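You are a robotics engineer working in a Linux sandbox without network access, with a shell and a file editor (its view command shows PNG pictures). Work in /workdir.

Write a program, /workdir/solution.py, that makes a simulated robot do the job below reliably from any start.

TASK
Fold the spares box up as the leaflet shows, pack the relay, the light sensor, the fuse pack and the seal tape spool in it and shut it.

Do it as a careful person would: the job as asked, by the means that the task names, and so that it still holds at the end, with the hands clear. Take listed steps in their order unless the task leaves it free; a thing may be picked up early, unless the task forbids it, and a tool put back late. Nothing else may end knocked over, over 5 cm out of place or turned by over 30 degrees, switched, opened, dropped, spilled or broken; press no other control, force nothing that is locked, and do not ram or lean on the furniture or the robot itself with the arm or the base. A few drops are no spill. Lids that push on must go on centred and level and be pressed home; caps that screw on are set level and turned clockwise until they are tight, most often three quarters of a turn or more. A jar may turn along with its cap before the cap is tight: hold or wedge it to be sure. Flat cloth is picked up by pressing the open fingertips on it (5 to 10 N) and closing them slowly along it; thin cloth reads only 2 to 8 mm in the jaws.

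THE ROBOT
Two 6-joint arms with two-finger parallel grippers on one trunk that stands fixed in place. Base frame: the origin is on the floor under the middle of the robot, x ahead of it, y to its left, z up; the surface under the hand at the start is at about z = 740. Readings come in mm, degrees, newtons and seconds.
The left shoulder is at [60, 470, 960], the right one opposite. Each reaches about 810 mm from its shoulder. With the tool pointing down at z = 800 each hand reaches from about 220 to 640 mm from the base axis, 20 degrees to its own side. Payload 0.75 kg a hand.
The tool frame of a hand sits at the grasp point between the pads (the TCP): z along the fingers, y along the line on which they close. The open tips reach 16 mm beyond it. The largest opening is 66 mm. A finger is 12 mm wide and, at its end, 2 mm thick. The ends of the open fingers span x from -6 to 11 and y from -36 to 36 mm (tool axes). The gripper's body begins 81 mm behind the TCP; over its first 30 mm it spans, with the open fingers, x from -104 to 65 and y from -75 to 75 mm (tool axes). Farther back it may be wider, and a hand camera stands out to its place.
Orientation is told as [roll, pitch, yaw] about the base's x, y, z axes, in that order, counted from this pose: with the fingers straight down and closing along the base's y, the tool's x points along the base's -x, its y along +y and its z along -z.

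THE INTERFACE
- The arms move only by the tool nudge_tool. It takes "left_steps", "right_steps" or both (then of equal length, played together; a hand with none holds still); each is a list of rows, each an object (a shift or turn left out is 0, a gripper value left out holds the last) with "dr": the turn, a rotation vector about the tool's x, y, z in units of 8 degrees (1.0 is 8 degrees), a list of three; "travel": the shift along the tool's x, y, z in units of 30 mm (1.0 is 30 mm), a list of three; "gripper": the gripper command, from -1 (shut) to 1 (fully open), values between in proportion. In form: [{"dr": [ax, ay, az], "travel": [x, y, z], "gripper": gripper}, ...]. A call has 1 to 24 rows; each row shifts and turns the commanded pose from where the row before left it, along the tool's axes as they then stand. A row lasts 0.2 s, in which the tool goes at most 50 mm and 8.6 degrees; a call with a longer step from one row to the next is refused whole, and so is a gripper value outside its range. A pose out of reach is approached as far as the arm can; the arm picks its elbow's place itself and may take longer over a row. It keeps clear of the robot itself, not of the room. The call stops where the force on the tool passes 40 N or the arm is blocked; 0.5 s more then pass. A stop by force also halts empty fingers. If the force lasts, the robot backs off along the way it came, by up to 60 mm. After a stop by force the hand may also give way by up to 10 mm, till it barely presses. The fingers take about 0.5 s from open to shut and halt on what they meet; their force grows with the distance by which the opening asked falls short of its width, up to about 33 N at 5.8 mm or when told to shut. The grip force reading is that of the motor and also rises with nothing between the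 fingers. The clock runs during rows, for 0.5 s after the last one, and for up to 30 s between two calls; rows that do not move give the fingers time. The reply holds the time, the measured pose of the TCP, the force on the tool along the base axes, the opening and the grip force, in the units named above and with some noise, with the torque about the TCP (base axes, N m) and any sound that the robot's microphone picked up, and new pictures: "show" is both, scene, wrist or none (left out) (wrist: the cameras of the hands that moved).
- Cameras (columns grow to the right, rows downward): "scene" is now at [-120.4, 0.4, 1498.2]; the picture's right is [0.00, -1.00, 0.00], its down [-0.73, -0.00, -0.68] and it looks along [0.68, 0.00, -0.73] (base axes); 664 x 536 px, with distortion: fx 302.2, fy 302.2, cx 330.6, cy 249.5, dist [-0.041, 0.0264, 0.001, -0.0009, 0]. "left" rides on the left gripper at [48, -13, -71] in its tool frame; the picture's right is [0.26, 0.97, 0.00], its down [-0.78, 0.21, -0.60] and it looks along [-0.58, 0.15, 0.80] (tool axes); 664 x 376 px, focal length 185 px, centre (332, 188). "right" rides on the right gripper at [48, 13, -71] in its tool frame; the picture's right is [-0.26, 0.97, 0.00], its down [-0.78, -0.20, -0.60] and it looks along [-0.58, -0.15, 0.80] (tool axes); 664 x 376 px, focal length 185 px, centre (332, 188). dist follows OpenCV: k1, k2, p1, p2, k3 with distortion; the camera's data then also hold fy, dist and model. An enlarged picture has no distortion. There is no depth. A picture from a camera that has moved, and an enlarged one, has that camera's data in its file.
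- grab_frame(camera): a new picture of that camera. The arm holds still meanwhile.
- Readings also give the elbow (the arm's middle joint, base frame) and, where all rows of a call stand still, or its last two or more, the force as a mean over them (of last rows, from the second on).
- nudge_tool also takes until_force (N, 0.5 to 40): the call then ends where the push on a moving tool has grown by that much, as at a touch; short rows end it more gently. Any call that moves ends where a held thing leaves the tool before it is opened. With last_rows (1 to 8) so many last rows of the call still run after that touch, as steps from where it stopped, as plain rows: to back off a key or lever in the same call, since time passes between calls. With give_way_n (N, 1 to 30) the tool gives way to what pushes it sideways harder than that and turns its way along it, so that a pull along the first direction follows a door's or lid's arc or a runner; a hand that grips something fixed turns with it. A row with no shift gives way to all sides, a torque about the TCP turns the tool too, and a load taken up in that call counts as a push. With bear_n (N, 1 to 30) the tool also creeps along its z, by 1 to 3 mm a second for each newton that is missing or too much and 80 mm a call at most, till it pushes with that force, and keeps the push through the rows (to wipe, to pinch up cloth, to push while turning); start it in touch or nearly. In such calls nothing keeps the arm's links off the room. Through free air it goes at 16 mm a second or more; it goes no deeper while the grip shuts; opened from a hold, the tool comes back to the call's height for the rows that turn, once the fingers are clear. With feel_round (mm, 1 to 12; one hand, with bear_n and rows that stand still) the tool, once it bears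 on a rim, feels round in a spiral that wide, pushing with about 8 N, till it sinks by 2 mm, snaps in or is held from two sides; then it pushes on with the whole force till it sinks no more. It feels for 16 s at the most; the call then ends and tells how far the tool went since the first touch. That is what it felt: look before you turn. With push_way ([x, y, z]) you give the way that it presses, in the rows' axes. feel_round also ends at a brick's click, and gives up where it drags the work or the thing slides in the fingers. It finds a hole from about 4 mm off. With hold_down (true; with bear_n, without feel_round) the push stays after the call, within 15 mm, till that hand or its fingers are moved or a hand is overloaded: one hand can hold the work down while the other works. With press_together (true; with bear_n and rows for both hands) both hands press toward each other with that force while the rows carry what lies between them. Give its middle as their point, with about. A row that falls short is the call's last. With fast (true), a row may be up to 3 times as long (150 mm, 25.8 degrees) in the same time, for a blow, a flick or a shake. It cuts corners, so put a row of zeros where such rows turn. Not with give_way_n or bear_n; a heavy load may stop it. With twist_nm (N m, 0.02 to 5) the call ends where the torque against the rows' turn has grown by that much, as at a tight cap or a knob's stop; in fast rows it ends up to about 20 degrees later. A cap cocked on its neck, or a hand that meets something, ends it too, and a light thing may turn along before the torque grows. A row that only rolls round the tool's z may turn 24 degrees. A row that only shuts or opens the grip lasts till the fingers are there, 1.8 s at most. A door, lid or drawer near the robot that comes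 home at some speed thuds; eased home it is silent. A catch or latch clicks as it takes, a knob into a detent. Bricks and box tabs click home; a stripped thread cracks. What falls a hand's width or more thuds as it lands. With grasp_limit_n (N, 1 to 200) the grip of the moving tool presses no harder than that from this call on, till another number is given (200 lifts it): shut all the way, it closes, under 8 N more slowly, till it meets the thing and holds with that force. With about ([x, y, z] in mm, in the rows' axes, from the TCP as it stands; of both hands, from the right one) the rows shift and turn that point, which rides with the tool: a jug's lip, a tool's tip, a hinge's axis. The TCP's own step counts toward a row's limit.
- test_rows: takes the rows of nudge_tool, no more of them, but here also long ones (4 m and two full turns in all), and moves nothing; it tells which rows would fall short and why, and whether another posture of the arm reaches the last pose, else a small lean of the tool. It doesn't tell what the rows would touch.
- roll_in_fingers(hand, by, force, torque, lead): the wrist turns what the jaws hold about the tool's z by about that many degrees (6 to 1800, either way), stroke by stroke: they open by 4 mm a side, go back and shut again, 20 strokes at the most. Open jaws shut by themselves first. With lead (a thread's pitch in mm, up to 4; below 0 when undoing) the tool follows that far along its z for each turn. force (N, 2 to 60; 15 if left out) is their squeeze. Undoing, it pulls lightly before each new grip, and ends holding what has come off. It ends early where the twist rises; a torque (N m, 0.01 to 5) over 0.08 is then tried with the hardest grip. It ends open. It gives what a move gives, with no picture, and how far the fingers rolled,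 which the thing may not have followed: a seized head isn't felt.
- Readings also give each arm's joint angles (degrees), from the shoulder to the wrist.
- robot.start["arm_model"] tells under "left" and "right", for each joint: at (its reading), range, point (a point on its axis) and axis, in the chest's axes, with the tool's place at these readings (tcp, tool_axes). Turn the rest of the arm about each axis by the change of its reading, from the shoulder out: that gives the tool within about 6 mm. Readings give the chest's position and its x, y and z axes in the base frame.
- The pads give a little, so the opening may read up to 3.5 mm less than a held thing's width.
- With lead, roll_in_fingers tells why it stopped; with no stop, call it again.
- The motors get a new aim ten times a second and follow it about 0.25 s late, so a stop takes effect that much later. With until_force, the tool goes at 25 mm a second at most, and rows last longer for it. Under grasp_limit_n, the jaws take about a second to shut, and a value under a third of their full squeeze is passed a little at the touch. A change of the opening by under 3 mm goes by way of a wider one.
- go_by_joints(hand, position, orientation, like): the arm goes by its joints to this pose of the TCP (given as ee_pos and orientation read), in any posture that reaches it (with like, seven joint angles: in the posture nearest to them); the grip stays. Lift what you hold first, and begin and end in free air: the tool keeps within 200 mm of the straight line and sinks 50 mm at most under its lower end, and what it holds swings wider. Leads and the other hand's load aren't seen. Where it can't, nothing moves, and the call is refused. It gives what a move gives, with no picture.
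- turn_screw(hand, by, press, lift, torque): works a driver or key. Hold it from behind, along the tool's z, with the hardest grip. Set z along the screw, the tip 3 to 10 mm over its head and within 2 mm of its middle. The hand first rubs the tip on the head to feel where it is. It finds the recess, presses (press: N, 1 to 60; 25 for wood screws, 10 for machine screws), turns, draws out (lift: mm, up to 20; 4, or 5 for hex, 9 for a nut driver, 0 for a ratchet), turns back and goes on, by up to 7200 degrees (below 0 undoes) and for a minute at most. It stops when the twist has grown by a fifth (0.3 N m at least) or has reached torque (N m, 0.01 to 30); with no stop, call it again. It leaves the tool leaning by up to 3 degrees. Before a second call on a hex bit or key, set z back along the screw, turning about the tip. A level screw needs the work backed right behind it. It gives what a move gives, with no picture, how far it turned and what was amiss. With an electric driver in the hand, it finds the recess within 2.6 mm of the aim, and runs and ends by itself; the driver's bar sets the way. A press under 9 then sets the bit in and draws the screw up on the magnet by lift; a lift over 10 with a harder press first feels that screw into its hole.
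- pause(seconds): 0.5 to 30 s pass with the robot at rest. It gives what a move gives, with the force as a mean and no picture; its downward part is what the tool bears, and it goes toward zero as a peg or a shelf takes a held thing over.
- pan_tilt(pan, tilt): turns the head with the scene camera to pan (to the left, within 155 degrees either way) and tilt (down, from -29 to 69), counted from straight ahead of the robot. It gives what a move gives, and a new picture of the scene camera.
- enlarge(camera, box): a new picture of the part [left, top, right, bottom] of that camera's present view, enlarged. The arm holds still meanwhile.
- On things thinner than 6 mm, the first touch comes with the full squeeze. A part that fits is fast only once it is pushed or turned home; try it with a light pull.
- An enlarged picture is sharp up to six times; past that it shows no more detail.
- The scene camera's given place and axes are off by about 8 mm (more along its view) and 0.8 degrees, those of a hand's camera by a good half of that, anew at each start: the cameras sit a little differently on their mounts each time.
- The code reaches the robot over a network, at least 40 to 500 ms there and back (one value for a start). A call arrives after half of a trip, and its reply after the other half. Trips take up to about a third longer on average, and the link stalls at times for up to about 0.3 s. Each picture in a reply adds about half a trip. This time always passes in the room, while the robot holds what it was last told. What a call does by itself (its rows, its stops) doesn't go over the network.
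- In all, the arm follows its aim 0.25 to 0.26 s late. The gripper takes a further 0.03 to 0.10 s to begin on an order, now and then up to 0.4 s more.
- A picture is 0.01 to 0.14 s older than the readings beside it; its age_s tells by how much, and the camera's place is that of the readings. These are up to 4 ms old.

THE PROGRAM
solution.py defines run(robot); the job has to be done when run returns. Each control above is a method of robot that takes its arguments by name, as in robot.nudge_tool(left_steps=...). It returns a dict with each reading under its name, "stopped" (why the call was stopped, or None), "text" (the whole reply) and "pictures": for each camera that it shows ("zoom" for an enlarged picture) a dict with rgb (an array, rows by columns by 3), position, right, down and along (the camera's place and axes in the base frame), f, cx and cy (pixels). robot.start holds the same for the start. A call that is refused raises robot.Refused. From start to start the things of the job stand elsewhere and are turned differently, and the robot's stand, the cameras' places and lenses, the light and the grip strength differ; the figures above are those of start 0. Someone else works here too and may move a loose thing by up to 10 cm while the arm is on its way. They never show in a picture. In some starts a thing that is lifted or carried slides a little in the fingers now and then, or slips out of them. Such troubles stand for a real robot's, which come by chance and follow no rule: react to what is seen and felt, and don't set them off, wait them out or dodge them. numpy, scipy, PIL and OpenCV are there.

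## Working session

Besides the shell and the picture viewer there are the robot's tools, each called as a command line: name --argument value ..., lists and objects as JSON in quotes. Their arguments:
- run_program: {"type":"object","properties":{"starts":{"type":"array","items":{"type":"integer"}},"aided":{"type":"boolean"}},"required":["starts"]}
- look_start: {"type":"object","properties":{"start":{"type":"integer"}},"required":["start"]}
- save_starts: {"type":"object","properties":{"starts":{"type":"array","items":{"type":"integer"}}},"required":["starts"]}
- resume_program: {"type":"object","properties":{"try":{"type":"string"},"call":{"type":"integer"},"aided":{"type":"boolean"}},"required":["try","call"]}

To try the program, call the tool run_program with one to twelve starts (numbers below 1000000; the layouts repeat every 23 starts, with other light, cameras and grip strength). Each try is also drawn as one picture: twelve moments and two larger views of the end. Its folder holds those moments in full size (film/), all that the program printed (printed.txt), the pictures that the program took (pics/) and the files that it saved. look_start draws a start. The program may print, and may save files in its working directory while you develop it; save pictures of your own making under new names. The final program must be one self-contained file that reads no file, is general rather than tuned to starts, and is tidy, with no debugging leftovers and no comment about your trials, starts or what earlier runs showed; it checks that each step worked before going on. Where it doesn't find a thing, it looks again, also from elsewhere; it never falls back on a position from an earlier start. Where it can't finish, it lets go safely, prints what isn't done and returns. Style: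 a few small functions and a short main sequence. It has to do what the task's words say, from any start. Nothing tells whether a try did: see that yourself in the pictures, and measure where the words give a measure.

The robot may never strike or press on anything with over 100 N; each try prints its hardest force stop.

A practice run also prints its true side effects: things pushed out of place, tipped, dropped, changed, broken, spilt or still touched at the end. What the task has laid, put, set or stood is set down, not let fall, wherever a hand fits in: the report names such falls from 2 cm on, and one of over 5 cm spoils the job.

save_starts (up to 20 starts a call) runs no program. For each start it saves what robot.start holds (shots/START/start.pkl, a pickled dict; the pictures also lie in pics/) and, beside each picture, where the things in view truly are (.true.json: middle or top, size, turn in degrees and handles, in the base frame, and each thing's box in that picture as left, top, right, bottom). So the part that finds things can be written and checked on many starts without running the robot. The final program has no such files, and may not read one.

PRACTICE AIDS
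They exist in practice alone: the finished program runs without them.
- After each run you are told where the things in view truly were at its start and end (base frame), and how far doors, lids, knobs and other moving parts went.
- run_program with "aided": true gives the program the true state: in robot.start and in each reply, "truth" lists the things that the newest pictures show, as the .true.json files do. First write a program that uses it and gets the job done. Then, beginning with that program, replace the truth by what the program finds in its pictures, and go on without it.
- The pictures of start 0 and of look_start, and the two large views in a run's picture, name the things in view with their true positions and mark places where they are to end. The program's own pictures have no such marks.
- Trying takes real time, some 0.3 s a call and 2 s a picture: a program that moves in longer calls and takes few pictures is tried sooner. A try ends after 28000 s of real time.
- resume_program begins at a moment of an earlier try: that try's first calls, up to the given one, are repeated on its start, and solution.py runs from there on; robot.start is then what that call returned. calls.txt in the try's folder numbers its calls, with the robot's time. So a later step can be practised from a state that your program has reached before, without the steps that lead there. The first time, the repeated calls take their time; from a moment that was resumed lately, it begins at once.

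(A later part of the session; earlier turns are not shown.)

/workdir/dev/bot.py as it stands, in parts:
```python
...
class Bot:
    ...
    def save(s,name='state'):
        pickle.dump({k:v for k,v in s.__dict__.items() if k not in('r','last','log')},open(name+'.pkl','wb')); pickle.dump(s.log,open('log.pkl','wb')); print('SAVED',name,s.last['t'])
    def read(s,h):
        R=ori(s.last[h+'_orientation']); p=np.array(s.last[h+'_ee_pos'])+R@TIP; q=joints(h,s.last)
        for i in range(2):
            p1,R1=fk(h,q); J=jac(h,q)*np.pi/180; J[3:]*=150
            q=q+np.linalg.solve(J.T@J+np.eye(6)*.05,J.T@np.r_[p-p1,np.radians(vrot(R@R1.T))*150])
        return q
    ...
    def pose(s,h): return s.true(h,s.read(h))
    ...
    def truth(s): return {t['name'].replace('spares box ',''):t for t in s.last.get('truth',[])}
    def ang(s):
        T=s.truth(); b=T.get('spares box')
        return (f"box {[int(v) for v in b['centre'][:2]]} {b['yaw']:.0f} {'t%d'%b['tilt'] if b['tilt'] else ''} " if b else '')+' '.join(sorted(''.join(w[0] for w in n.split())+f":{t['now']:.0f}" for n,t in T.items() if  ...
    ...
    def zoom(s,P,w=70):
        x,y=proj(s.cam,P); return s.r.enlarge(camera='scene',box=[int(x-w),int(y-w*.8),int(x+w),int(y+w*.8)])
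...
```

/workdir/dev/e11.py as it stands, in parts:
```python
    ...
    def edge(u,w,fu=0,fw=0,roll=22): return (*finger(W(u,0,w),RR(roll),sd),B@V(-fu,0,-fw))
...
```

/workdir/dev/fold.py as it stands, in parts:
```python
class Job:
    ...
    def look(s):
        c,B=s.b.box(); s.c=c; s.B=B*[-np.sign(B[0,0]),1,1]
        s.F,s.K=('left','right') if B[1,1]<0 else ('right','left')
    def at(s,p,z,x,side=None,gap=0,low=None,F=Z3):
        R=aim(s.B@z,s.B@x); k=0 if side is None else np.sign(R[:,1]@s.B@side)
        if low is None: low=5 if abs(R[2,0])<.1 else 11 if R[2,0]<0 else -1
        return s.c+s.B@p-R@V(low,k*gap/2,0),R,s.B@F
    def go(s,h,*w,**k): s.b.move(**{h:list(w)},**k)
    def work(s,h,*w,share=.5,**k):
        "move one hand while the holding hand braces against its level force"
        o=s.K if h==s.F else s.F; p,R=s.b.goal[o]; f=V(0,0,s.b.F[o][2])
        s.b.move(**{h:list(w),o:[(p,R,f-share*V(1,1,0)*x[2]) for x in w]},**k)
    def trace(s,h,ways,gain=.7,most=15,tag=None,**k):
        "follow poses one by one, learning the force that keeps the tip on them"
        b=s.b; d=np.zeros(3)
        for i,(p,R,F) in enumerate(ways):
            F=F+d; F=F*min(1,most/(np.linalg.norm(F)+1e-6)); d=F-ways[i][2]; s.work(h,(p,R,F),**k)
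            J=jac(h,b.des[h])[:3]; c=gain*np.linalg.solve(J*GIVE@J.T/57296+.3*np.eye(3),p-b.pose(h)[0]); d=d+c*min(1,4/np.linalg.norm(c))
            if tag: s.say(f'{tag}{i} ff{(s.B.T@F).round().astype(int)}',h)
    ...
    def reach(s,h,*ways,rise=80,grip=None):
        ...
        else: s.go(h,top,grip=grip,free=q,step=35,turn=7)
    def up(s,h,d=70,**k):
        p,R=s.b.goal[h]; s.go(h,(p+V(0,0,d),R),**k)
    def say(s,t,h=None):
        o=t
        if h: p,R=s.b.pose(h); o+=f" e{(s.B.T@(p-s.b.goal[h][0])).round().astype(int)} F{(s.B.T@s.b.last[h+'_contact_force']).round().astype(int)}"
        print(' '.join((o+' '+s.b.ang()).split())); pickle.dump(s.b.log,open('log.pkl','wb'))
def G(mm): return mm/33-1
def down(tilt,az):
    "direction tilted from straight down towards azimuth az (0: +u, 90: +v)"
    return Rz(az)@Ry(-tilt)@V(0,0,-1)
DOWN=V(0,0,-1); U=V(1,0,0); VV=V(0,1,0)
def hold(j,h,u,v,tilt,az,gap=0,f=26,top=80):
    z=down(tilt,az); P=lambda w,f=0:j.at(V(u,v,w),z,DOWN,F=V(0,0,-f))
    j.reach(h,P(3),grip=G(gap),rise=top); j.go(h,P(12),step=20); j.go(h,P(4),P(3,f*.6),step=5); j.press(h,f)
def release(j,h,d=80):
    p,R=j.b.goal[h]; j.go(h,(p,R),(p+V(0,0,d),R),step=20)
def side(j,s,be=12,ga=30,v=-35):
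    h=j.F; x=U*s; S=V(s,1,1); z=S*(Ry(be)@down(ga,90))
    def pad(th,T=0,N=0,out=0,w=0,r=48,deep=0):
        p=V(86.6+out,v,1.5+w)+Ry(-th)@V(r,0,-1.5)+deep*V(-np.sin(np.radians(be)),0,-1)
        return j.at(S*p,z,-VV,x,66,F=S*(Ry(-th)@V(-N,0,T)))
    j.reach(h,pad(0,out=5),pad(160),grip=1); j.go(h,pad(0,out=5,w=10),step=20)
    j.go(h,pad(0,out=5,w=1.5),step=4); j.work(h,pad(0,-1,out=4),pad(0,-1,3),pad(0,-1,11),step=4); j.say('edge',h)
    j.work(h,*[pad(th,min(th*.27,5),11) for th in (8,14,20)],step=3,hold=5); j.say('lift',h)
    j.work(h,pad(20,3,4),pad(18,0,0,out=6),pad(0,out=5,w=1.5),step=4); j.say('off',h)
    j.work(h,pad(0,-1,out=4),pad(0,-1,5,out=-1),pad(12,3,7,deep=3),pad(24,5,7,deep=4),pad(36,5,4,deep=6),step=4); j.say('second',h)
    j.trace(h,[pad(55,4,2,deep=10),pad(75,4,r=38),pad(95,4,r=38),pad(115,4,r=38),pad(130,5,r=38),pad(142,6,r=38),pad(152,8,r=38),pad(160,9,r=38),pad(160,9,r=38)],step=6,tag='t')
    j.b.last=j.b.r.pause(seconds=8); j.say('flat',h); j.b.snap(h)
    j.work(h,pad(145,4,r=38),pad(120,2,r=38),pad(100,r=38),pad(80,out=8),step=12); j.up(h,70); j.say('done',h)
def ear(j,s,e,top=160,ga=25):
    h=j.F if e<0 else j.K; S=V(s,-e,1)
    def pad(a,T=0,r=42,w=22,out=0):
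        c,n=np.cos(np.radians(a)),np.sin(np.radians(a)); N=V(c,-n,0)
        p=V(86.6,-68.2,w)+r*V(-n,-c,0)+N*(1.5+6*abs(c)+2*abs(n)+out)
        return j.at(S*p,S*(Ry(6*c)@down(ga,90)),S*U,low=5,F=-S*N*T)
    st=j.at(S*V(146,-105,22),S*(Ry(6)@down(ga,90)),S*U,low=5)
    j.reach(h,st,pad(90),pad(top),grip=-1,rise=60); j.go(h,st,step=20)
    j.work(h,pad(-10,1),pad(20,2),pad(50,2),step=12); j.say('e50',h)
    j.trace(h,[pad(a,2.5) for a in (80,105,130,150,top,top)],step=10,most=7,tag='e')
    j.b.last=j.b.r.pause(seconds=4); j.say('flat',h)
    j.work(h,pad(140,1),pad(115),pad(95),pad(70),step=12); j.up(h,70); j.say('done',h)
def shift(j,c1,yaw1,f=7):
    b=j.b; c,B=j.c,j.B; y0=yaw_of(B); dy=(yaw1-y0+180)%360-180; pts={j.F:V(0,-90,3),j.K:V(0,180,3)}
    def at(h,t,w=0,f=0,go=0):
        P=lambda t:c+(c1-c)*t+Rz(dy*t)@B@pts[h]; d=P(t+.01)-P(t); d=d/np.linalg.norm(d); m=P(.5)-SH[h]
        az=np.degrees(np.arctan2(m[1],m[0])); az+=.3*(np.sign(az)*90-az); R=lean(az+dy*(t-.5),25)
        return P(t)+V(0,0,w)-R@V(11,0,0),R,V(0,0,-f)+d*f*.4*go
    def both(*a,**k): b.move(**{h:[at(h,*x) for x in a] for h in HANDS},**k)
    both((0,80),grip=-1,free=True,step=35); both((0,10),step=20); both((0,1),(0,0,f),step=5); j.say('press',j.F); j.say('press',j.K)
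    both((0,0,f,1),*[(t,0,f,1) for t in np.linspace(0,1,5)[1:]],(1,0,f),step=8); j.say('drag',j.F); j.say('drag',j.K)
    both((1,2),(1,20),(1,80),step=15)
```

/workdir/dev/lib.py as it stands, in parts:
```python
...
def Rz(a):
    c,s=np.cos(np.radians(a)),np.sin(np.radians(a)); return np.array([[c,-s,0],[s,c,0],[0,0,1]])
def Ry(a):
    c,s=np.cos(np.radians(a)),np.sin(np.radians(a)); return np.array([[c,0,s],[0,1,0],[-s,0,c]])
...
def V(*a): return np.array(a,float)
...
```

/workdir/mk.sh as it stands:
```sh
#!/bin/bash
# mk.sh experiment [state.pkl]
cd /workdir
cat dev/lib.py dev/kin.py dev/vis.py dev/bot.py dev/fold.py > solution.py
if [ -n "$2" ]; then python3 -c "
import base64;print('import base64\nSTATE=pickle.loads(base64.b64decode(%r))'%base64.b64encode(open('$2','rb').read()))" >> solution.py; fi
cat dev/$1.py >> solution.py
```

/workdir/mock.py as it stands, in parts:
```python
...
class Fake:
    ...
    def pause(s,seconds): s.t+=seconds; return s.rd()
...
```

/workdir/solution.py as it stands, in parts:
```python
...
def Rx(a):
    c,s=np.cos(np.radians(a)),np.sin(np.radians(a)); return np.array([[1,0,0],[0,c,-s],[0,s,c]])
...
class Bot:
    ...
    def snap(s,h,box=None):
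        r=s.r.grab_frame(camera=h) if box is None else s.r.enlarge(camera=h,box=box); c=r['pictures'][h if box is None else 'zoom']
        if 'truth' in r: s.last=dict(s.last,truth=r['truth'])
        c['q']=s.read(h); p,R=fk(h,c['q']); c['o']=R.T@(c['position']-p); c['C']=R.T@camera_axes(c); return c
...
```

```bash
cd /workdir && sed -i 's/st=j.at(S\*V(146,-105,22),S\*(Ry(6)@down(ga,90))/st=j.at(S*V(142,-100,24),S*down(ga,90)/' dev/fold.py && ./mk.sh e15 sides.pkl && python3 mock.py "[(404,24,178)]"
```

```text
WARN ear left far 619.0 | j.reach(h,st,pad(90),pad(top),grip=-1,ri
ok (404, 24, 178) 123
```

resume_program --try "031_start19" --call 91 --aided true

```text
start 19: the program crashed; ended at 185 s after 7 calls; force stops 0; side effects: kit box left front ear is still touched; picture: runs/032_start19/film.png
truly, at the start (base frame, mm): spares box middle [421.0, 35.0, 741.0], turned 173.0 degrees; relay middle [395.0, 363.0, 750.0], turned -28.0 degrees; spares box inside top [421.0, 33.0, 743.0], turned 173.0 degrees; light sensor middle [548.0, 375.0, 749.0], turned -155.0 degrees; fuse pack middle [286.0, -350.0, 749.0], turned 38.0 degrees; seal tape spool middle [447.0, -420.0, 748.0], turned -107.0 degrees; spares box right front ear middle [323.0, 144.0, 741.0], turned to -0.0 degrees (shut 90.0, open 0.0); spares box wall top middle [436.0, 157.0, 741.0], turned to -0.0 degrees (shut 90.0, open 0.0); spares box inner wall middle [439.0, 184.0, 741.0], turned to 0.0 degrees (shut 90.0, open 0.0); spares box front wall middle [433.0, 130.0, 741.0], turned to -0.0 degrees (shut 90.0, open 0.0); spares box right side middle [311.0, 48.0, 741.0], turned to 0.0 degrees (shut 90.0, open 0.0); spares box left front ear middle [543.0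, 118.0, 741.0], turned to -0.0 degrees (shut 90.0, open 0.0); spares box left side middle [531.0, 22.0, 741.0], turned to 0.0 degrees (shut 90.0, open 0.0); spares box right back ear middle [300.0, -47.0, 741.0], turned to 0.0 degrees (shut 90.0, open 0.0); spares box back wall middle [410.0, -60.0, 741.0], turned to -0.0 degrees (shut 90.0, open 0.0); spares box right lid wing middle [299.0, -141.0, 741.0], turned to 0.0 degrees (shut 90.0, open 0.0)
truly, at the end (base frame, mm): spares box middle [398.0, 24.0, 742.0], turned 180.0 degrees; relay middle [395.0, 363.0, 750.0], turned -28.0 degrees; spares box inside top [398.0, 23.0, 743.0], turned 180.0 degrees; light sensor middle [548.0, 375.0, 749.0], turned -155.0 degrees; fuse pack middle [286.0, -350.0, 749.0], turned 38.0 degrees; seal tape spool middle [447.0, -420.0, 748.0], turned -107.0 degrees; spares box left front ear middle [476.0, 122.0, 764.0], turned to 6.5 degrees (shut 90.0, open 0.0); spares box left side middle [479.0, 24.0, 765.0], turned to 102.7 degrees (shut 90.0, open 0.0); spares box back wall middle [398.0, -71.0, 742.0], turned to 0.1 degrees (shut 90.0, open 0.0); spares box right side middle [314.0, 24.0, 766.0], turned to 95.2 degrees (shut 90.0, open 0.0); spares box front wall middle [398.0, 120.0, 742.0], turned to -0.3 degrees (shut 90.0, open 0.0); spares box wall top middle [398.0, 148.0, 742.0], turned to 1.1 degrees (shut 90.0, open 0.0); spares box left back ear middle [494.0, -66.0, 768.0], turned to -34.1 degrees (shut 90.0, open 0.0); spares box inner wall middle [398.0, 175.0, 743.0], turned to 1.3 degrees (shut 90.0, open 0.0); spares box right back ear middle [295.0, -63.0, 767.0], turned to -43.6 degrees (shut 90.0, open 0.0); spares box right front ear middle [295.0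, 114.0, 767.0], turned to -41.6 degrees (shut 90.0, open 0.0)
truly, parts that move: spares box right front ear turns from 90 (shut) to 0 (open) degrees: -0 at the start, -73.7 to 0.1 on the way, -41.6 at the end; spares box wall top turns from 90 (shut) to 0 (open) degrees: -0 at the start, -0 to 3.2 on the way, 1.1 at the end; spares box inner wall turns from 90 (shut) to 0 (open) degrees: 0 at the start, 0 to 1.8 on the way, 1.3 at the end; spares box front wall turns from 90 (shut) to 0 (open) degrees: -0 at the start, -6.5 to 0.2 on the way, -0.3 at the end; spares box right side turns from 90 (shut) to 0 (open) degrees: 0 at the start, 0 to 160.4 on the way, 95.2 at the end; spares box left front ear turns from 90 (shut) to 0 (open) degrees: -0 at the start, -56.9 to 20.5 on the way, 6.5 at the end; spares box left side turns from 90 (shut) to 0 (open) degrees: 0 at the start, 0 to 155.8 on the way, 102.7 at the end; spares box right back ear turns from 90 (shut) to 0 (open) degrees: 0 at the start, -77.1 to 0.1 on the way, -43.6 at the end
e50 e[-14 -11 1] F[-10 -1 -3] box [403, 26] 179 t1 fw:-3 lbe:-34 lfe:20 ls:103 rbe:-44 rfe:-42 rs:95 wt:2
e0 ff[0 2 0] e[-27 -33 1] F[ -6 -12 0] box [403, 26] 179 t1 fw:-4 lbe:-34 lfe:20 ls:103 rbe:-44 rfe:-42 rs:95 wt:2
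e1 ff[ 1 6 -1] e[-33 -21 11] F[ -9 -10 4] box [403, 25] 179 t2 bw:2 fw:-6 iw:2 lbe:-34 lfe:20 ls:110 rbe:-44 rfe:-42 rs:95 wt:3
  NOTE stopped in row 2 (left hand): the arm was blocked (hand on something outside); the commanded pose is now the measured one
Traceback (most recent call last):
  File "solution.py", line 327, in run
    ear(j,-1,-1); ear(j,1,-1); release(j,j.K); park(j,j.K,1); j.look(); hold(j,j.F,0,-10,33,90,f=20); ear(j,1,1); ear(j,-1,1); b.zoom(j.c,90); b.save()
    ~~~^^^^^^^^^
  File "solution.py", line 308, in ear
    j.trace(h,[pad(a,2.5) for a in (80,105,130,150,top,top)],step=10,most=7,tag='e')
    ~~~~~~~^^^^^^^^^^^^^^^^^^^^^^^^^^^^^^^^^^^^^^^^^^^^^^^^^^^^^^^^^^^^^^^^^^^^^^^^^
  File "solution.py", line 247, in trace
    F=F+d; F=F*min(1,most/(np.linalg.norm(F)+1e-6)); d=F-ways[i][2]; s.work(h,(p,R,F),**k)
                                                                     ~~~~~~^^^^^^^^^^^^^^^
  File "solution.py", line 242, in work
    s.b.move(**{h:list(w),o:[(p,R,f-share*V(1,1,0)*x[2]) for x in w]},**k)
    ~~~~~~~~^^^^^^^^^^^^^^^^^^^^^^^^^^^^^^^^^^^^^^^^^^^^^^^^^^^^^^^^^^^^^^
  File "solution.py", line 153, in move
    raise Exception('stopped')
Exception: stopped
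```

```bash
cd /workdir && python3 - <<'E'
s=open('dev/fold.py').read()
a=s.index('def ear(j'); b=s.index('def shift(')
new='''def ear(j,s,e,top=162,ga=27,gap=50):
    h=j.F if e<0 else j.K; S=V(s,-e,1)
    def pad(a,T=0,r=42,w=15,out=0):
        y=np.clip(a,0,90); N=Rz(-a)@U; c=Rz(a-y)@U; be=np.interp(a,(0,90,140),(8,0,-20))
        p=V(86.6,-68.2,w)+Rz(-a)@V(1.5+6*abs(c[1])+out,-r,0)
        return j.at(S*p,S*(Ry(be)@down(ga,90)),S*(Rz(-y)@-VV),S*(Rz(-y)@U),gap,low=5,F=-S*N*T)
    st=pad(-40,out=8,r=38)
    j.reach(h,st,pad(45),pad(90),pad(top),grip=G(gap),rise=60); j.go(h,st,step=15)
    j.work(h,pad(-10,1),pad(20,2),pad(50,2),step=12); j.say('e50',h)
    j.trace(h,[pad(a,2.5) for a in (80,105,130,150,top,top)],step=10,most=7,tag='e')
    j.b.last=j.b.r.pause(seconds=4); j.say('flat',h)
    j.work(h,pad(140,1),pad(115),pad(95),pad(90,out=10),step=12); j.up(h,70); j.say('done',h)
'''
s=s[:a]+new+s[b:]
s=s.replace("""    def say(s,t,h=None):
""","""    def say(s,t,h=None,only=''):
""").replace("s.b.ang()).split()))","s.changed()).split()))").replace("    def up(s,h","""    def changed(s):
        w=s.b.ang().split(); old=getattr(s,'old',[]); s.old=w; return ' '.join((w[:4] if w[:4]!=old[:4] else [])+[x for x in w[4:] if x not in old])
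    def up(s,h""")
open('dev/fold.py','w').write(s)
E
cat > dev/e15.py <<'E'
def park(j,h,e):
    j.go(h,j.at(V(0,e*190,170),down(25,-90*e),DOWN),free=True,step=35)
def run(robot):
    b=Bot(robot,STATE); j=Job(b); release(j,j.K,20); hold(j,j.K,0,40,35,-90,f=20,top=20)
    ear(j,-1,-1); ear(j,1,-1); release(j,j.K); park(j,j.K,1); j.look(); hold(j,j.F,0,-25,33,90,f=20); ear(j,1,1); ear(j,-1,1); b.zoom(j.c,90); b.save()
E
./mk.sh e15 sides.pkl && python3 mock.py "[(404,24,178)]"
```

```text
WARN work hands ((6.0), ((10), (11))) | s.b.move(**{h:list(w),o:[(p,R,f-share*V(
WARN work hands ((7.0), ((10), (11))) | s.b.move(**{h:list(w),o:[(p,R,f-share*V(
WARN work hands ((3.0), ((11), (6))) | s.b.move(**{h:list(w),o:[(p,R,f-share*V(
WARN work hands ((-1.0), ((11), (6))) | s.b.move(**{h:list(w),o:[(p,R,f-share*V(
WARN work hands ((3.0), ((11), (10))) | s.b.move(**{h:list(w),o:[(p,R,f-share*V(
WARN work hands ((-1.0), ((11), (10))) | s.b.move(**{h:list(w),o:[(p,R,f-share*V(
ok (404, 24, 178) 138
```

```bash
cd /workdir && cat > dev/e15.py <<'E'
def park(j,h,e):
    j.go(h,j.at(V(0,e*190,170),down(25,-90*e),DOWN),free=True,step=35)
def run(robot):
    b=Bot(robot,STATE); j=Job(b)
    for s in (-1,1): release(j,j.K,20); hold(j,j.K,-32*s,35,38,-90,f=20,top=20); ear(j,s,-1); j.look()
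    release(j,j.K); park(j,j.K,1)
    for s in (1,-1):
        if s<0: release(j,j.F,20)
        hold(j,j.F,-32*s,-22,35,90,f=20,top=80 if s>0 else 20); ear(j,s,1); j.look()
    b.zoom(j.c,90); b.save()
E
./mk.sh e15 sides.pkl && python3 mock.py "[(404,24,178)]"
```

```text
ok (404, 24, 178) 172
```

resume_program --try "031_start19" --call 91 --aided true

```text
start 19: the program ran to its end; ended at 291 s after 71 calls; force stops 0; side effects: kit box right front ear is still touched; picture: runs/033_start19/film.png
truly, at the start (base frame, mm): spares box middle [421.0, 35.0, 741.0], turned 173.0 degrees; relay middle [395.0, 363.0, 750.0], turned -28.0 degrees; spares box inside top [421.0, 33.0, 743.0], turned 173.0 degrees; light sensor middle [548.0, 375.0, 749.0], turned -155.0 degrees; fuse pack middle [286.0, -350.0, 749.0], turned 38.0 degrees; seal tape spool middle [447.0, -420.0, 748.0], turned -107.0 degrees; spares box right front ear middle [323.0, 144.0, 741.0], turned to -0.0 degrees (shut 90.0, open 0.0); spares box wall top middle [436.0, 157.0, 741.0], turned to -0.0 degrees (shut 90.0, open 0.0); spares box inner wall middle [439.0, 184.0, 741.0], turned to 0.0 degrees (shut 90.0, open 0.0); spares box front wall middle [433.0, 130.0, 741.0], turned to -0.0 degrees (shut 90.0, open 0.0); spares box right side middle [311.0, 48.0, 741.0], turned to 0.0 degrees (shut 90.0, open 0.0); spares box left front ear middle [543.0, 118.0, 741.0], turned to -0.0 degrees (shut 90.0, open 0.0); spares box left side middle [531.0, 22.0, 741.0], turned to 0.0 degrees (shut 90.0, open 0.0); spares box right back ear middle [300.0, -47.0, 741.0], turned to 0.0 degrees (shut 90.0, open 0.0); spares box back wall middle [410.0, -60.0, 741.0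], turned to -0.0 degrees (shut 90.0, open 0.0); spares box right lid wing middle [299.0, -141.0, 741.0], turned to 0.0 degrees (shut 90.0, open 0.0)
truly, at the end (base frame, mm): spares box middle [412.0, 29.0, 741.0], turned 177.0 degrees; relay middle [395.0, 363.0, 750.0], turned -28.0 degrees; spares box inside top [412.0, 27.0, 743.0], turned 177.0 degrees; light sensor middle [548.0, 375.0, 749.0], turned -155.0 degrees; fuse pack middle [286.0, -350.0, 749.0], turned 38.0 degrees; seal tape spool middle [447.0, -420.0, 748.0], turned -107.0 degrees; spares box right front ear middle [359.0, 96.0, 764.0], turned to 98.2 degrees (shut 90.0, open 0.0); spares box right side middle [326.0, 33.0, 766.0], turned to 92.0 degrees (shut 90.0, open 0.0); spares box left back ear middle [471.0, -40.0, 769.0], turned to 96.9 degrees (shut 90.0, open 0.0); spares box right back ear middle [349.0, -31.0, 765.0], turned to 101.0 degrees (shut 90.0, open 0.0); spares box front wall middle [417.0, 124.0, 742.0], turned to 0.1 degrees (shut 90.0, open 0.0); spares box left front ear middle [476.0, 90.0, 769.0], turned to 96.6 degrees (shut 90.0, open 0.0); spares box wall top middle [419.0, 152.0, 742.0], turned to 0.1 degrees (shut 90.0, open 0.0); spares box left side middle [502.0, 24.0, 765.0], turned to 82.5 degrees (shut 90.0, open 0.0); spares box back wall middle [407.0, -67.0, 742.0], turned to 0.0 degrees (shut 90.0, open 0.0); spares box inner wall middle [420.0, 178.0, 742.0], turned to -0.0 degrees (shut 90.0, open 0.0)
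truly, parts that move: spares box right front ear turns from 90 (shut) to 0 (open) degrees: -0 at the start, -41.6 to 166.6 on the way, 98.2 at the end; spares box wall top turns from 90 (shut) to 0 (open) degrees: -0 at the start, -0 to 0.1 on the way, 0.1 at the end; spares box inner wall turns from 90 (shut) to 0 (open) degrees: 0 at the start, 0 to 0 on the way, -0 at the end; spares box front wall turns from 90 (shut) to 0 (open) degrees: -0 at the start, -0 to 0.1 on the way, 0.1 at the end; spares box right side turns from 90 (shut) to 0 (open) degrees: 0 at the start, 0 to 95.3 on the way, 92 at the end; spares box left front ear turns from 90 (shut) to 0 (open) degrees: -0 at the start, -30.9 to 166.1 on the way, 96.6 at the end; spares box left side turns from 90 (shut) to 0 (open) degrees: 0 at the start, 0 to 92.5 on the way, 82.5 at the end; spares box right back ear turns from 90 (shut) to 0 (open) degrees: 0 at the start, -43.6 to 172 on the way, 101 at the end
e50 e[ 3 4 -2] F[-4 0 -1] box [406, 26] 178 lbe:-34 lfe:61 ls:92 rbe:-44 rfe:-42 rs:95
e0 ff[0 2 0] e[2 7 0] F[ 2 -2 1] box [406, 26] 177 lfe:96 ls:91
e1 ff[0 1 1] e[-1 1 0] F[-3 1 -2] lfe:112 ls:87
e2 ff[ 0 -1 1] e[-4 -2 0] F[-2 1 -1] lfe:135 ls:86
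e3 ff[ 0 -2 2] e[-5 -3 2] F[ 2 -2 2] lfe:155 ls:84
e4 ff[ 1 -2 2] e[-4 -3 0] F[ 2 -1 2] lfe:166
e5 ff[ 2 -2 2] e[-3 -2 0] F[1 0 1]
flat e[-3 -1 0] F[ 2 -1 1] lfe:165
done e[ 0 1 -2] F[ 0 0 -1] lfe:97
e50 e[-2 1 1] F[ 3 -1 1] box [407, 27] 177 rfe:55 rs:92
e0 ff[0 2 0] e[1 3 2] F[ 1 -2 0] rfe:89 rs:91
e1 ff[1 2 0] e[2 3 0] F[ 2 -2 2] box [407, 27] 178 rfe:115
e2 ff[2 0 0] e[ 5 3 -1] F[ 2 -2 1] rfe:142 rs:90
e3 ff[1 0 0] e[ 1 -1 -1] F[ 0 -3 1] rfe:154 rs:89
e4 ff[ 1 -1 0] e[ 0 -1 -1] F[-4 2 -2] rfe:164 rs:88
e5 ff[ 1 -1 1] e[ 1 0 -1] F[-3 2 -1] rfe:166
flat e[1 0 0] F[-2 2 -1] rfe:167
done e[0 1 1] F[ 0 0 -2] rfe:98
e50 e[-4 1 1] F[2 2 1] box [413, 28] 176 lfe:96 ls:92 rbe:47 rfe:97
e0 ff[ 0 -2 0] e[ 0 -2 1] F[2 3 1] lbe:-34 rbe:78 rs:89
e1 ff[ 1 -2 0] e[ 3 -2 0] F[2 3 1] rbe:106
e2 ff[ 2 -1 0] e[ 5 -2 -1] F[1 4 1] rbe:139 rs:88
e3 ff[1 0 0] e[ 2 0 -1] F[1 2 0] rbe:156
e4 ff[1 1 1] e[ 2 0 -1] F[-2 -1 -1] rbe:172 rs:87
e5 ff[1 0 1] e[ 2 -1 -1] F[-4 -1 -1]
flat e[ 2 0 -1] F[-3 -1 -1] lfe:97
done e[0 0 0] F[ 0 0 -1] rbe:101
e50 e[ 6 -4 -1] F[-1 0 -1] box [412, 29] 177 lbe:55 ls:90 rfe:98 rs:92
e0 ff[ 0 -2 0] e[ 3 -5 1] F[2 2 1] lbe:85 ls:88
e1 ff[-1 -1 0] e[ 1 -1 -1] F[-2 -2 -1] lbe:103
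e2 ff[-1 0 1] e[-5 3 1] F[-2 -2 -2] lbe:128 ls:83
e3 ff[-1 0 0] e[-5 3 1] F[3 3 1] lbe:153 ls:82
e4 ff[-1 0 0] e[-3 2 0] F[3 2 1] lbe:165
e5 ff[-1 0 0] e[-3 1 0] F[3 3 1]
flat e[-3 1 0] F[3 3 1] lbe:166
done e[1 1 0] F[-1 0 -1] lbe:97
SAVED state 290.5
```

```bash
cd /workdir && cp runs/033_start19/state.pkl ears.pkl && tail -1 runs/033_start19/calls.txt && python3 - <<'E'
s=open('dev/fold.py').read()
b=s.index('def shift(')
s=s.replace("""        for i,(p,R,F) in enumerate(ways):
""","""        for i,(p,R,F) in enumerate(ways):
            if gaps: k['grip']={h:G(gaps[i]),s.K if h==s.F else s.F:-1}
""").replace("most=15,tag=None,","most=15,tag=None,gaps=None,")
b=s.index('def shift(')
new='''def front(j):
    h=j.F; x=U*(1 if j.F=='left' else 1)*j.cam
    def lift(th,T=0,N=0,out=0,w=0): return j.at(V(0,-71.6-out,1.5+w)+Rx(-th)@V(0,-102.1,-1.5),down(12,90),x,-VV,66,F=Rx(-th)@V(0,N,T))
    def rise(th,T=0,r=88,w=0): return j.at(V(0,-71.6,1.5+w)+Rx(-th)@V(0,-r,-4),down(np.interp(th,(0,90),(35,25)),90),x,VV,0,F=Rx(-th)@V(0,0,T))
    def over(ph,gap,T=0,r=34):
        p=V(0,-71.6,49.5)+Rx(-ph/2)@V(0,0,6.8)+Rx(-ph)@V(0,-1.5-2*max(0,np.cos(np.radians(ph))),r)
        return j.at(p,down(np.interp(ph,(30,90,120),(25,5,0)),90),x,VV,gap,low=5,F=Rx(-ph)@V(0,T,0))
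    j.reach(h,lift(0,out=5),rise(0),over(180,10),grip=1); j.go(h,lift(0,out=5,w=10),step=20)
    j.go(h,lift(0,out=5,w=1.5),step=4); j.work(h,lift(0,-1,out=4),lift(0,-1,3),lift(0,-1,7),step=4); j.say('edge',h)
    j.work(h,*[lift(th,min(th*.12,2),7) for th in (8,16,24,30)],step=5,hold=3); j.say('lift',h)
    j.work(h,lift(30,1,2),lift(28,out=10),step=6); j.say('off',h)
    j.go(h,rise(12,r=135),grip=-1); j.go(h,rise(0,r=112,w=8),step=12); j.work(h,rise(0,r=92,w=8),rise(15,1),rise(30,2),rise(50,2.5),rise(70,2.5),step=10); j.say('rise',h)
    j.trace(h,[rise(88,3),over(20,0,4),over(40,0,5),over(60,0,6),over(75,0,6)],step=8,tag='o')
    way=((85,50,6),(105,46,6),(120,38,5),(135,33,4),(150,26,3),(165,18,2),(180,10,0))
    j.trace(h,[over(*w) for w in way],gaps=[w[1] for w in way],step=8,tag='p',most=10); j.b.snap(h)
    j.go(h,over(180,10),grip=-1,hold=3); j.say(f"shut {j.b.last[h+'_finger_gap']}",h); j.b.zoom(j.c,70)
    j.go(h,over(180,10),grip=G(30),hold=3); j.up(h,70); j.say('done',h)
'''
open('dev/fold.py','w').write(s[:b]+new+s[b:])
E
cat > dev/e16.py <<'E'
def park(j,h,e):
    j.go(h,j.at(V(0,e*190,170),down(25,-90*e),DOWN),free=True,step=35)
def run(robot):
    b=Bot(robot,STATE); j=Job(b); j.cam=1
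    release(j,j.F); park(j,j.F,-1); j.look(); hold(j,j.K,0,36,40,-90); j.look(); b.save('h'); front(j)
    b.zoom(j.c,90); b.save()
E
./mk.sh e16 ears.pkl && python3 mock.py "[(412,29,177)]"; sed -i 's/j.cam=1/j.cam=-1/' solution.py;  python3 mock.py "[(412,29,177)]"
```

```text
162 290.7 s enlarge
WARN work hands ((6.0), ((6), (11))) | s.b.move(**{h:list(w),o:[(p,R,f-share*V(
ok (412, 29, 177) 65
FAIL (412, 29, 177) Exception('left joint limit [ -27.4   29.9  105.   -31.6   43.  -179.9] [419.9 196.3 780.3]') [('front', 'j.go(h,rise(12,r=135),grip=-1); j.go(h,rise(0,r=112,w=8),step=12); j.w')]
```

```bash
cd /workdir && sed -i 's/0,36,40,-90/0,36,43,-90/' dev/e16.py && ./mk.sh e16 ears.pkl && python3 mock.py "[(412,29,177)]"
```

```text
WARN work hands ((8.0), ((6), (11))) | s.b.move(**{h:list(w),o:[(p,R,f-share*V(
ok (412, 29, 177) 65
```

resume_program --try "033_start19" --call 162 --aided true

```text
start 19: the program ran to its end; ended at 341 s after 32 calls; force stops 0; side effects: kit box is still touched; picture: runs/034_start19/film.png
truly, at the start (base frame, mm): spares box middle [421.0, 35.0, 741.0], turned 173.0 degrees; relay middle [395.0, 363.0, 750.0], turned -28.0 degrees; spares box inside top [421.0, 33.0, 743.0], turned 173.0 degrees; light sensor middle [548.0, 375.0, 749.0], turned -155.0 degrees; fuse pack middle [286.0, -350.0, 749.0], turned 38.0 degrees; seal tape spool middle [447.0, -420.0, 748.0], turned -107.0 degrees; spares box right front ear middle [323.0, 144.0, 741.0], turned to -0.0 degrees (shut 90.0, open 0.0); spares box wall top middle [436.0, 157.0, 741.0], turned to -0.0 degrees (shut 90.0, open 0.0); spares box inner wall middle [439.0, 184.0, 741.0], turned to 0.0 degrees (shut 90.0, open 0.0);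 spares box front wall middle [433.0, 130.0, 741.0], turned to -0.0 degrees (shut 90.0, open 0.0); spares box right side middle [311.0, 48.0, 741.0], turned to 0.0 degrees (shut 90.0, open 0.0); spares box left front ear middle [543.0, 118.0, 741.0], turned to -0.0 degrees (shut 90.0, open 0.0); spares box left side middle [531.0, 22.0, 741.0], turned to 0.0 degrees (shut 90.0, open 0.0); spares box right back ear middle [300.0, -47.0, 741.0], turned to 0.0 degrees (shut 90.0, open 0.0); spares box back wall middle [410.0, -60.0, 741.0], turned to -0.0 degrees (shut 90.0, open 0.0); spares box right lid wing middle [299.0, -141.0, 741.0], turned to 0.0 degrees (shut 90.0, open 0.0)
truly, at the end (base frame, mm): spares box middle [412.0, 31.0, 741.0], turned 177.0 degrees; relay middle [395.0, 363.0, 750.0], turned -28.0 degrees; spares box inside top [412.0, 29.0, 743.0], turned 177.0 degrees; light sensor middle [548.0, 375.0, 749.0], turned -155.0 degrees; fuse pack middle [286.0, -350.0, 749.0], turned 38.0 degrees; seal tape spool middle [447.0, -420.0, 748.0], turned -107.0 degrees; spares box back wall middle [407.0, -65.0, 741.0], turned to 0.1 degrees (shut 90.0, open 0.0); spares box right back ear middle [350.0, -29.0, 764.0], turned to 100.7 degrees (shut 90.0, open 0.0); spares box left back ear middle [472.0, -36.0, 769.0], turned to 98.8 degrees (shut 90.0, open 0.0); spares box left front ear middle [476.0, 92.0, 769.0], turned to 96.8 degrees (shut 90.0, open 0.0); spares box right side middle [327.0, 36.0, 766.0], turned to 91.9 degrees (shut 90.0, open 0.0); spares box left side middle [502.0, 26.0, 765.0], turned to 82.8 degrees (shut 90.0, open 0.0); spares box right front ear middle [359.0, 99.0, 765.0], turned to 96.7 degrees (shut 90.0, open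 0.0); spares box front wall middle [417.0, 127.0, 742.0], turned to 0.2 degrees (shut 90.0, open 0.0); spares box wall top middle [419.0, 154.0, 742.0], turned to -0.3 degrees (shut 90.0, open 0.0); spares box inner wall middle [420.0, 181.0, 742.0], turned to -0.2 degrees (shut 90.0, open 0.0)
truly, parts that move: spares box right front ear turns from 90 (shut) to 0 (open) degrees: -0 at the start, -41.6 to 165.3 on the way, 96.7 at the end; spares box wall top turns from 90 (shut) to 0 (open) degrees: -0 at the start, -0.3 to 0.1 on the way, -0.3 at the end; spares box inner wall turns from 90 (shut) to 0 (open) degrees: 0 at the start, -0.2 to 0 on the way, -0.2 at the end; spares box front wall turns from 90 (shut) to 0 (open) degrees: -0 at the start, -0 to 0.2 on the way, 0.2 at the end; spares box right side turns from 90 (shut) to 0 (open) degrees: 0 at the start, 0 to 95.3 on the way, 91.9 at the end; spares box left front ear turns from 90 (shut) to 0 (open) degrees: -0 at the start, -30.9 to 165.3 on the way, 96.8 at the end; spares box left side turns from 90 (shut) to 0 (open) degrees: 0 at the start, 0 to 92.5 on the way, 82.8 at the end; spares box right back ear turns from 90 (shut) to 0 (open) degrees: 0 at the start, -43.6 to 172 on the way, 100.7 at the end
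SAVED h 302.1
edge e[1 0 1] F[ 4 -11 4] box [412, 30] 177 lbe:99 lfe:97 ls:83 rbe:101 rfe:97 rs:92
lift e[12 21 2] F[ 1 0 -1]
off e[1 1 0] F[-3 1 -1] box [412, 31] 177
rise e[3 7 5] F[ 1 -1 -1]
o0 ff[0 3 0] e[6 9 4] F[ 2 -1 0]
o1 ff[-1 2 -2] e[ 3 4 -1] F[ 1 -1 1]
o2 ff[-1 1 -3] e[ 3 1 -4] F[ 2 -1 0]
o3 ff[-1 0 -4] e[ 1 -3 -7] F[ 2 -2 1]
o4 ff[-1 -1 -3] e[-3 -7 -5] F[ 3 -2 1]
p0 ff[ 0 1 -6] e[ 6 -3 -11] F[-3 3 -1]
p1 ff[-1 -1 -3] e[-3 -7 -4] F[ 2 -1 1]
p2 ff[-1 -1 0] e[-5 -6 1] F[ 2 -3 1]
p3 ff[0 0 1] e[-4 -4 1] F[-1 0 1]
p4 ff[0 0 2] e[-3 -1 3] F[0 0 1]
p5 ff[0 1 2] e[-1 2 3] F[-1 1 1]
p6 ff[1 3 1] e[3 8 4] F[-2 2 -1]
shut 0.0 e[-1 -1 2] F[-1 2 -1]
done e[-1 -1 1] F[ 0 0 -1]
SAVED state 340.4
```

```bash
cd /workdir && cp runs/034_start19/h.pkl h.pkl && grep -n " 30[0-3]\.. s" runs/034_start19/calls.txt && python3 - <<'E'
s=open('dev/fold.py').read()
a=s.index('def side(j,s')
s=s[:a]+'''def pry(j,h,edge,N,top,T):
    "lift a flat panel by friction on its cut edge, so that it stays a little off the table"
    b=j.b
    for n in range(4):
        j.go(h,edge(0,out=6,w=10),step=20); j.go(h,edge(0,out=5,w=2),edge(0,-1,out=5),step=3); w=np.clip(b.pose(h)[0][2]-b.goal[h][0][2],-2,2); j.say(f'land {w:.1f}',h)
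        j.work(h,edge(0,out=4,w=w+.7),edge(0,0,3,w=w+.7),edge(0,0,N,w=w+.7),step=2,hold=1); j.say('edge',h)
        j.work(h,edge(0,.5,N,w=w+3),step=.6); j.say('start',h)
        j.work(h,*[edge(top*k,T*k,N) for k in (.4,.7,1)],step=3,hold=4); j.say('lift',h)
        e=b.pose(h)[0]-b.goal[h][0]; ok=e@b.F[h]/np.linalg.norm(b.F[h])<6
        j.work(h,edge(top,T/2,2),edge(top,out=8),step=5); j.say('off',h)
        if ok: return
        N+=1.5
    raise Exception('edge does not lift')
'''+s[a:]
a=s.index("j.go(h,lift(0,out=5,w=10),step=20)"); b=s.index("    j.go(h,rise(12,r=135)")
s=s[:a]+"pry(j,h,lift,8,26,2)\n"+s[b:]
a=s.index("j.go(h,pad(0,out=5,w=10),step=20)"); b=s.index("    j.work(h,pad(0,-1,out=4),pad(0,-1,5")
s=s[:a]+"pry(j,h,pad,11,20,5); j.go(h,pad(0,out=5,w=1.5),step=5)\n"+s[b:]
open('dev/fold.py','w').write(s)
E
cat > dev/e16.py <<'E'
def run(robot):
    b=Bot(robot,STATE); j=Job(b); j.cam=1
    front(j)
    b.zoom(j.c,90); b.save()
E
./mk.sh e16 h.pkl && python3 mock.py "[(412,29,177)]"
```

```text
166:166 300.3 s nudge_tool
167:167 302.1 s nudge_tool
WARN work hands ((8.0), ((6), (11))) | s.b.move(**{h:list(w),o:[(p,R,f-share*V(
ok (412, 29, 177) 48
```

resume_program --try "034_start19" --call 167 --aided true

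```text
start 19: the program crashed; ended at 354 s after 25 calls; force stops 0; side effects: kit box is still touched; picture: runs/035_start19/film.png
truly, at the start (base frame, mm): spares box middle [421.0, 35.0, 741.0], turned 173.0 degrees; relay middle [395.0, 363.0, 750.0], turned -28.0 degrees; spares box inside top [421.0, 33.0, 743.0], turned 173.0 degrees; light sensor middle [548.0, 375.0, 749.0], turned -155.0 degrees; fuse pack middle [286.0, -350.0, 749.0], turned 38.0 degrees; seal tape spool middle [447.0, -420.0, 748.0], turned -107.0 degrees; spares box right front ear middle [323.0, 144.0, 741.0], turned to -0.0 degrees (shut 90.0, open 0.0); spares box wall top middle [436.0, 157.0, 741.0], turned to -0.0 degrees (shut 90.0, open 0.0); spares box inner wall middle [439.0, 184.0, 741.0], turned to 0.0 degrees (shut 90.0, open 0.0); spares box front wall middle [433.0, 130.0, 741.0], turned to -0.0 degrees (shut 90.0, open 0.0); spares box right side middle [311.0, 48.0, 741.0], turned to 0.0 degrees (shut 90.0, open 0.0); spares box left front ear middle [543.0, 118.0, 741.0], turned to -0.0 degrees (shut 90.0, open 0.0); spares box left side middle [531.0, 22.0, 741.0], turned to 0.0 degrees (shut 90.0, open 0.0); spares box right back ear middle [300.0, -47.0, 741.0], turned to 0.0 degrees (shut 90.0, open 0.0); spares box back wall middle [410.0, -60.0, 741.0], turned to -0.0 degrees (shut 90.0, open 0.0); spares box right lid wing middle [299.0, -141.0, 741.0], turned to 0.0 degrees (shut 90.0, open 0.0)
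truly, at the end (base frame, mm): spares box middle [412.0, 32.0, 741.0], turned 177.0 degrees; relay middle [395.0, 363.0, 750.0], turned -28.0 degrees; spares box inside top [412.0, 30.0, 743.0], turned 177.0 degrees; light sensor middle [548.0, 375.0, 749.0], turned -155.0 degrees; fuse pack middle [286.0, -350.0, 749.0], turned 38.0 degrees; seal tape spool middle [447.0, -420.0, 748.0], turned -107.0 degrees; spares box inner wall middle [421.0, 176.0, 769.0], turned to 1.2 degrees (shut 90.0, open 0.0); spares box wall top middle [419.0, 152.0, 758.0], turned to 4.9 degrees (shut 90.0, open 0.0); spares box back wall middle [407.0, -64.0, 741.0], turned to 0.2 degrees (shut 90.0, open 0.0); spares box right back ear middle [350.0, -28.0, 764.0], turned to 100.7 degrees (shut 90.0, open 0.0); spares box left back ear middle [472.0, -36.0, 769.0], turned to 98.8 degrees (shut 90.0, open 0.0); spares box front wall middle [418.0, 126.0, 749.0], turned to 18.2 degrees (shut 90.0, open 0.0); spares box right side middle [327.0, 36.0, 766.0], turned to 91.9 degrees (shut 90.0, open 0.0); spares box left side middle [502.0, 27.0, 765.0], turned to 82.8 degrees (shut 90.0, open 0.0); spares box left front ear middle [477.0, 93.0, 769.0], turned to 96.8 degrees (shut 90.0, open 0.0); spares box right front ear middle [359.0, 100.0, 765.0], turned to 96.7 degrees (shut 90.0, open 0.0)
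truly, parts that move: spares box right front ear turns from 90 (shut) to 0 (open) degrees: -0 at the start, -0 to 97.4 on the way, 96.7 at the end; spares box wall top turns from 90 (shut) to 0 (open) degrees: -0 at the start, -0 to 16.9 on the way, 4.9 at the end; spares box inner wall turns from 90 (shut) to 0 (open) degrees: 0 at the start, 0 to 12.2 on the way, 1.2 at the end; spares box front wall turns from 90 (shut) to 0 (open) degrees: -0 at the start, -0 to 40.7 on the way, 18.2 at the end; spares box right side turns from 90 (shut) to 0 (open) degrees: 0 at the start, 0 to 92 on the way, 91.9 at the end; spares box left front ear turns from 90 (shut) to 0 (open) degrees: -0 at the start, -0 to 96.9 on the way, 96.8 at the end; spares box left side turns from 90 (shut) to 0 (open) degrees: 0 at the start, 0 to 82.8 on the way, 82.8 at the end; spares box right back ear turns from 90 (shut) to 0 (open) degrees: 0 at the start, 0 to 100.8 on the way, 100.7 at the end
land 1.1 e[1 0 1] F[ 4 -3 8] box [412, 30] 177 lbe:99 lfe:97 ls:83 rbe:101 rfe:97 rs:92
edge e[1 0 0] F[ 2 -13 1]
start e[ 1 0 -1] F[ -1 -12 -2]
lift e[13 25 4] F[ 0 0 -2] box [412, 31] 177 iw:1 wt:1
off e[ 1 0 -1] F[-2 1 -1]
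land 1.4 e[ 0 -1 1] F[ 2 -2 7]
edge e[1 0 0] F[ 2 -14 1]
start e[ 0 0 -1] F[ 0 -13 -2] fw:2
lift e[10 19 3] F[-1 -4 -2] fw:25 iw:12 wt:17
off e[1 1 0] F[-2 2 -1] fw:7 wt:4
land 1.2 e[3 0 1] F[ 4 -2 8]
edge e[4 5 1] F[ 2 -14 2] wt:5
start e[3 9 4] F[ 1 -11 1] fw:8 iw:4 wt:8
lift e[17 28 0] F[ 0 -1 -2] fw:36 iw:6 wt:11
off e[1 1 0] F[-2 1 -1] fw:15 iw:1 wt:5
land 1.2 e[3 1 1] F[ 3 -2 7]
edge e[15 32 5] F[ 0 -3 1] fw:27 iw:4 wt:8
start e[16 37 8] F[-1 -1 -3] fw:31
lift e[21 33 1] F[ 0 -1 -4] box [412, 32] 177 fw:41 iw:5 wt:10
off e[1 1 1] F[-2 1 -2] fw:18 iw:1 wt:5
Traceback (most recent call last):
  File "solution.py", line 352, in run
    front(j)
    ~~~~~^^^
  File "solution.py", line 331, in front
    j.reach(h,lift(0,out=5),rise(0),over(180,10),grip=1); pry(j,h,lift,8,26,2)
                                                          ~~~^^^^^^^^^^^^^^^^^
  File "solution.py", line 301, in pry
    raise Exception('edge does not lift')
Exception: edge does not lift
```

```bash
cd /workdir && python3 - <<'E'
s=open('dev/fold.py').read()
s=s.replace("def pry(j,h,edge,N,top,T):","def pry(j,h,edge,N,top,T,lifted):").replace("        e=b.pose(h)[0]-b.goal[h][0]; ok=e@b.F[h]/np.linalg.norm(b.F[h])<6\n","").replace("        if ok: return\n","        if lifted(): return\n")
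s=s.replace("pry(j,h,lift,8,26,2)","pry(j,h,lift,10,26,2,lambda:j.angle('front wall')>4)").replace("pry(j,h,pad,11,20,5)","pry(j,h,pad,11,20,5,lambda:j.angle(j.name(s)+' side')>1.5)")
s=s.replace("    def changed(s):","""    def angle(s,n):
        s.b.last=s.b.r.pause(seconds=.5) if n not in s.b.truth() else s.b.last
        return s.b.truth().get(n,{}).get('now',0)
    def name(s,k): return 'right' if (k>0)==(s.F=='left') else 'left'
    def changed(s):""")
s=s.replace("""; j.say(f'land {w:.1f}',h)""","").replace("step=2,hold=1); j.say('edge',h)","step=2,hold=1)").replace("step=.6); j.say('start',h)","step=.6)")
open('dev/fold.py','w').write(s)
E
./mk.sh e16 h.pkl
```

```text
(no output)
```

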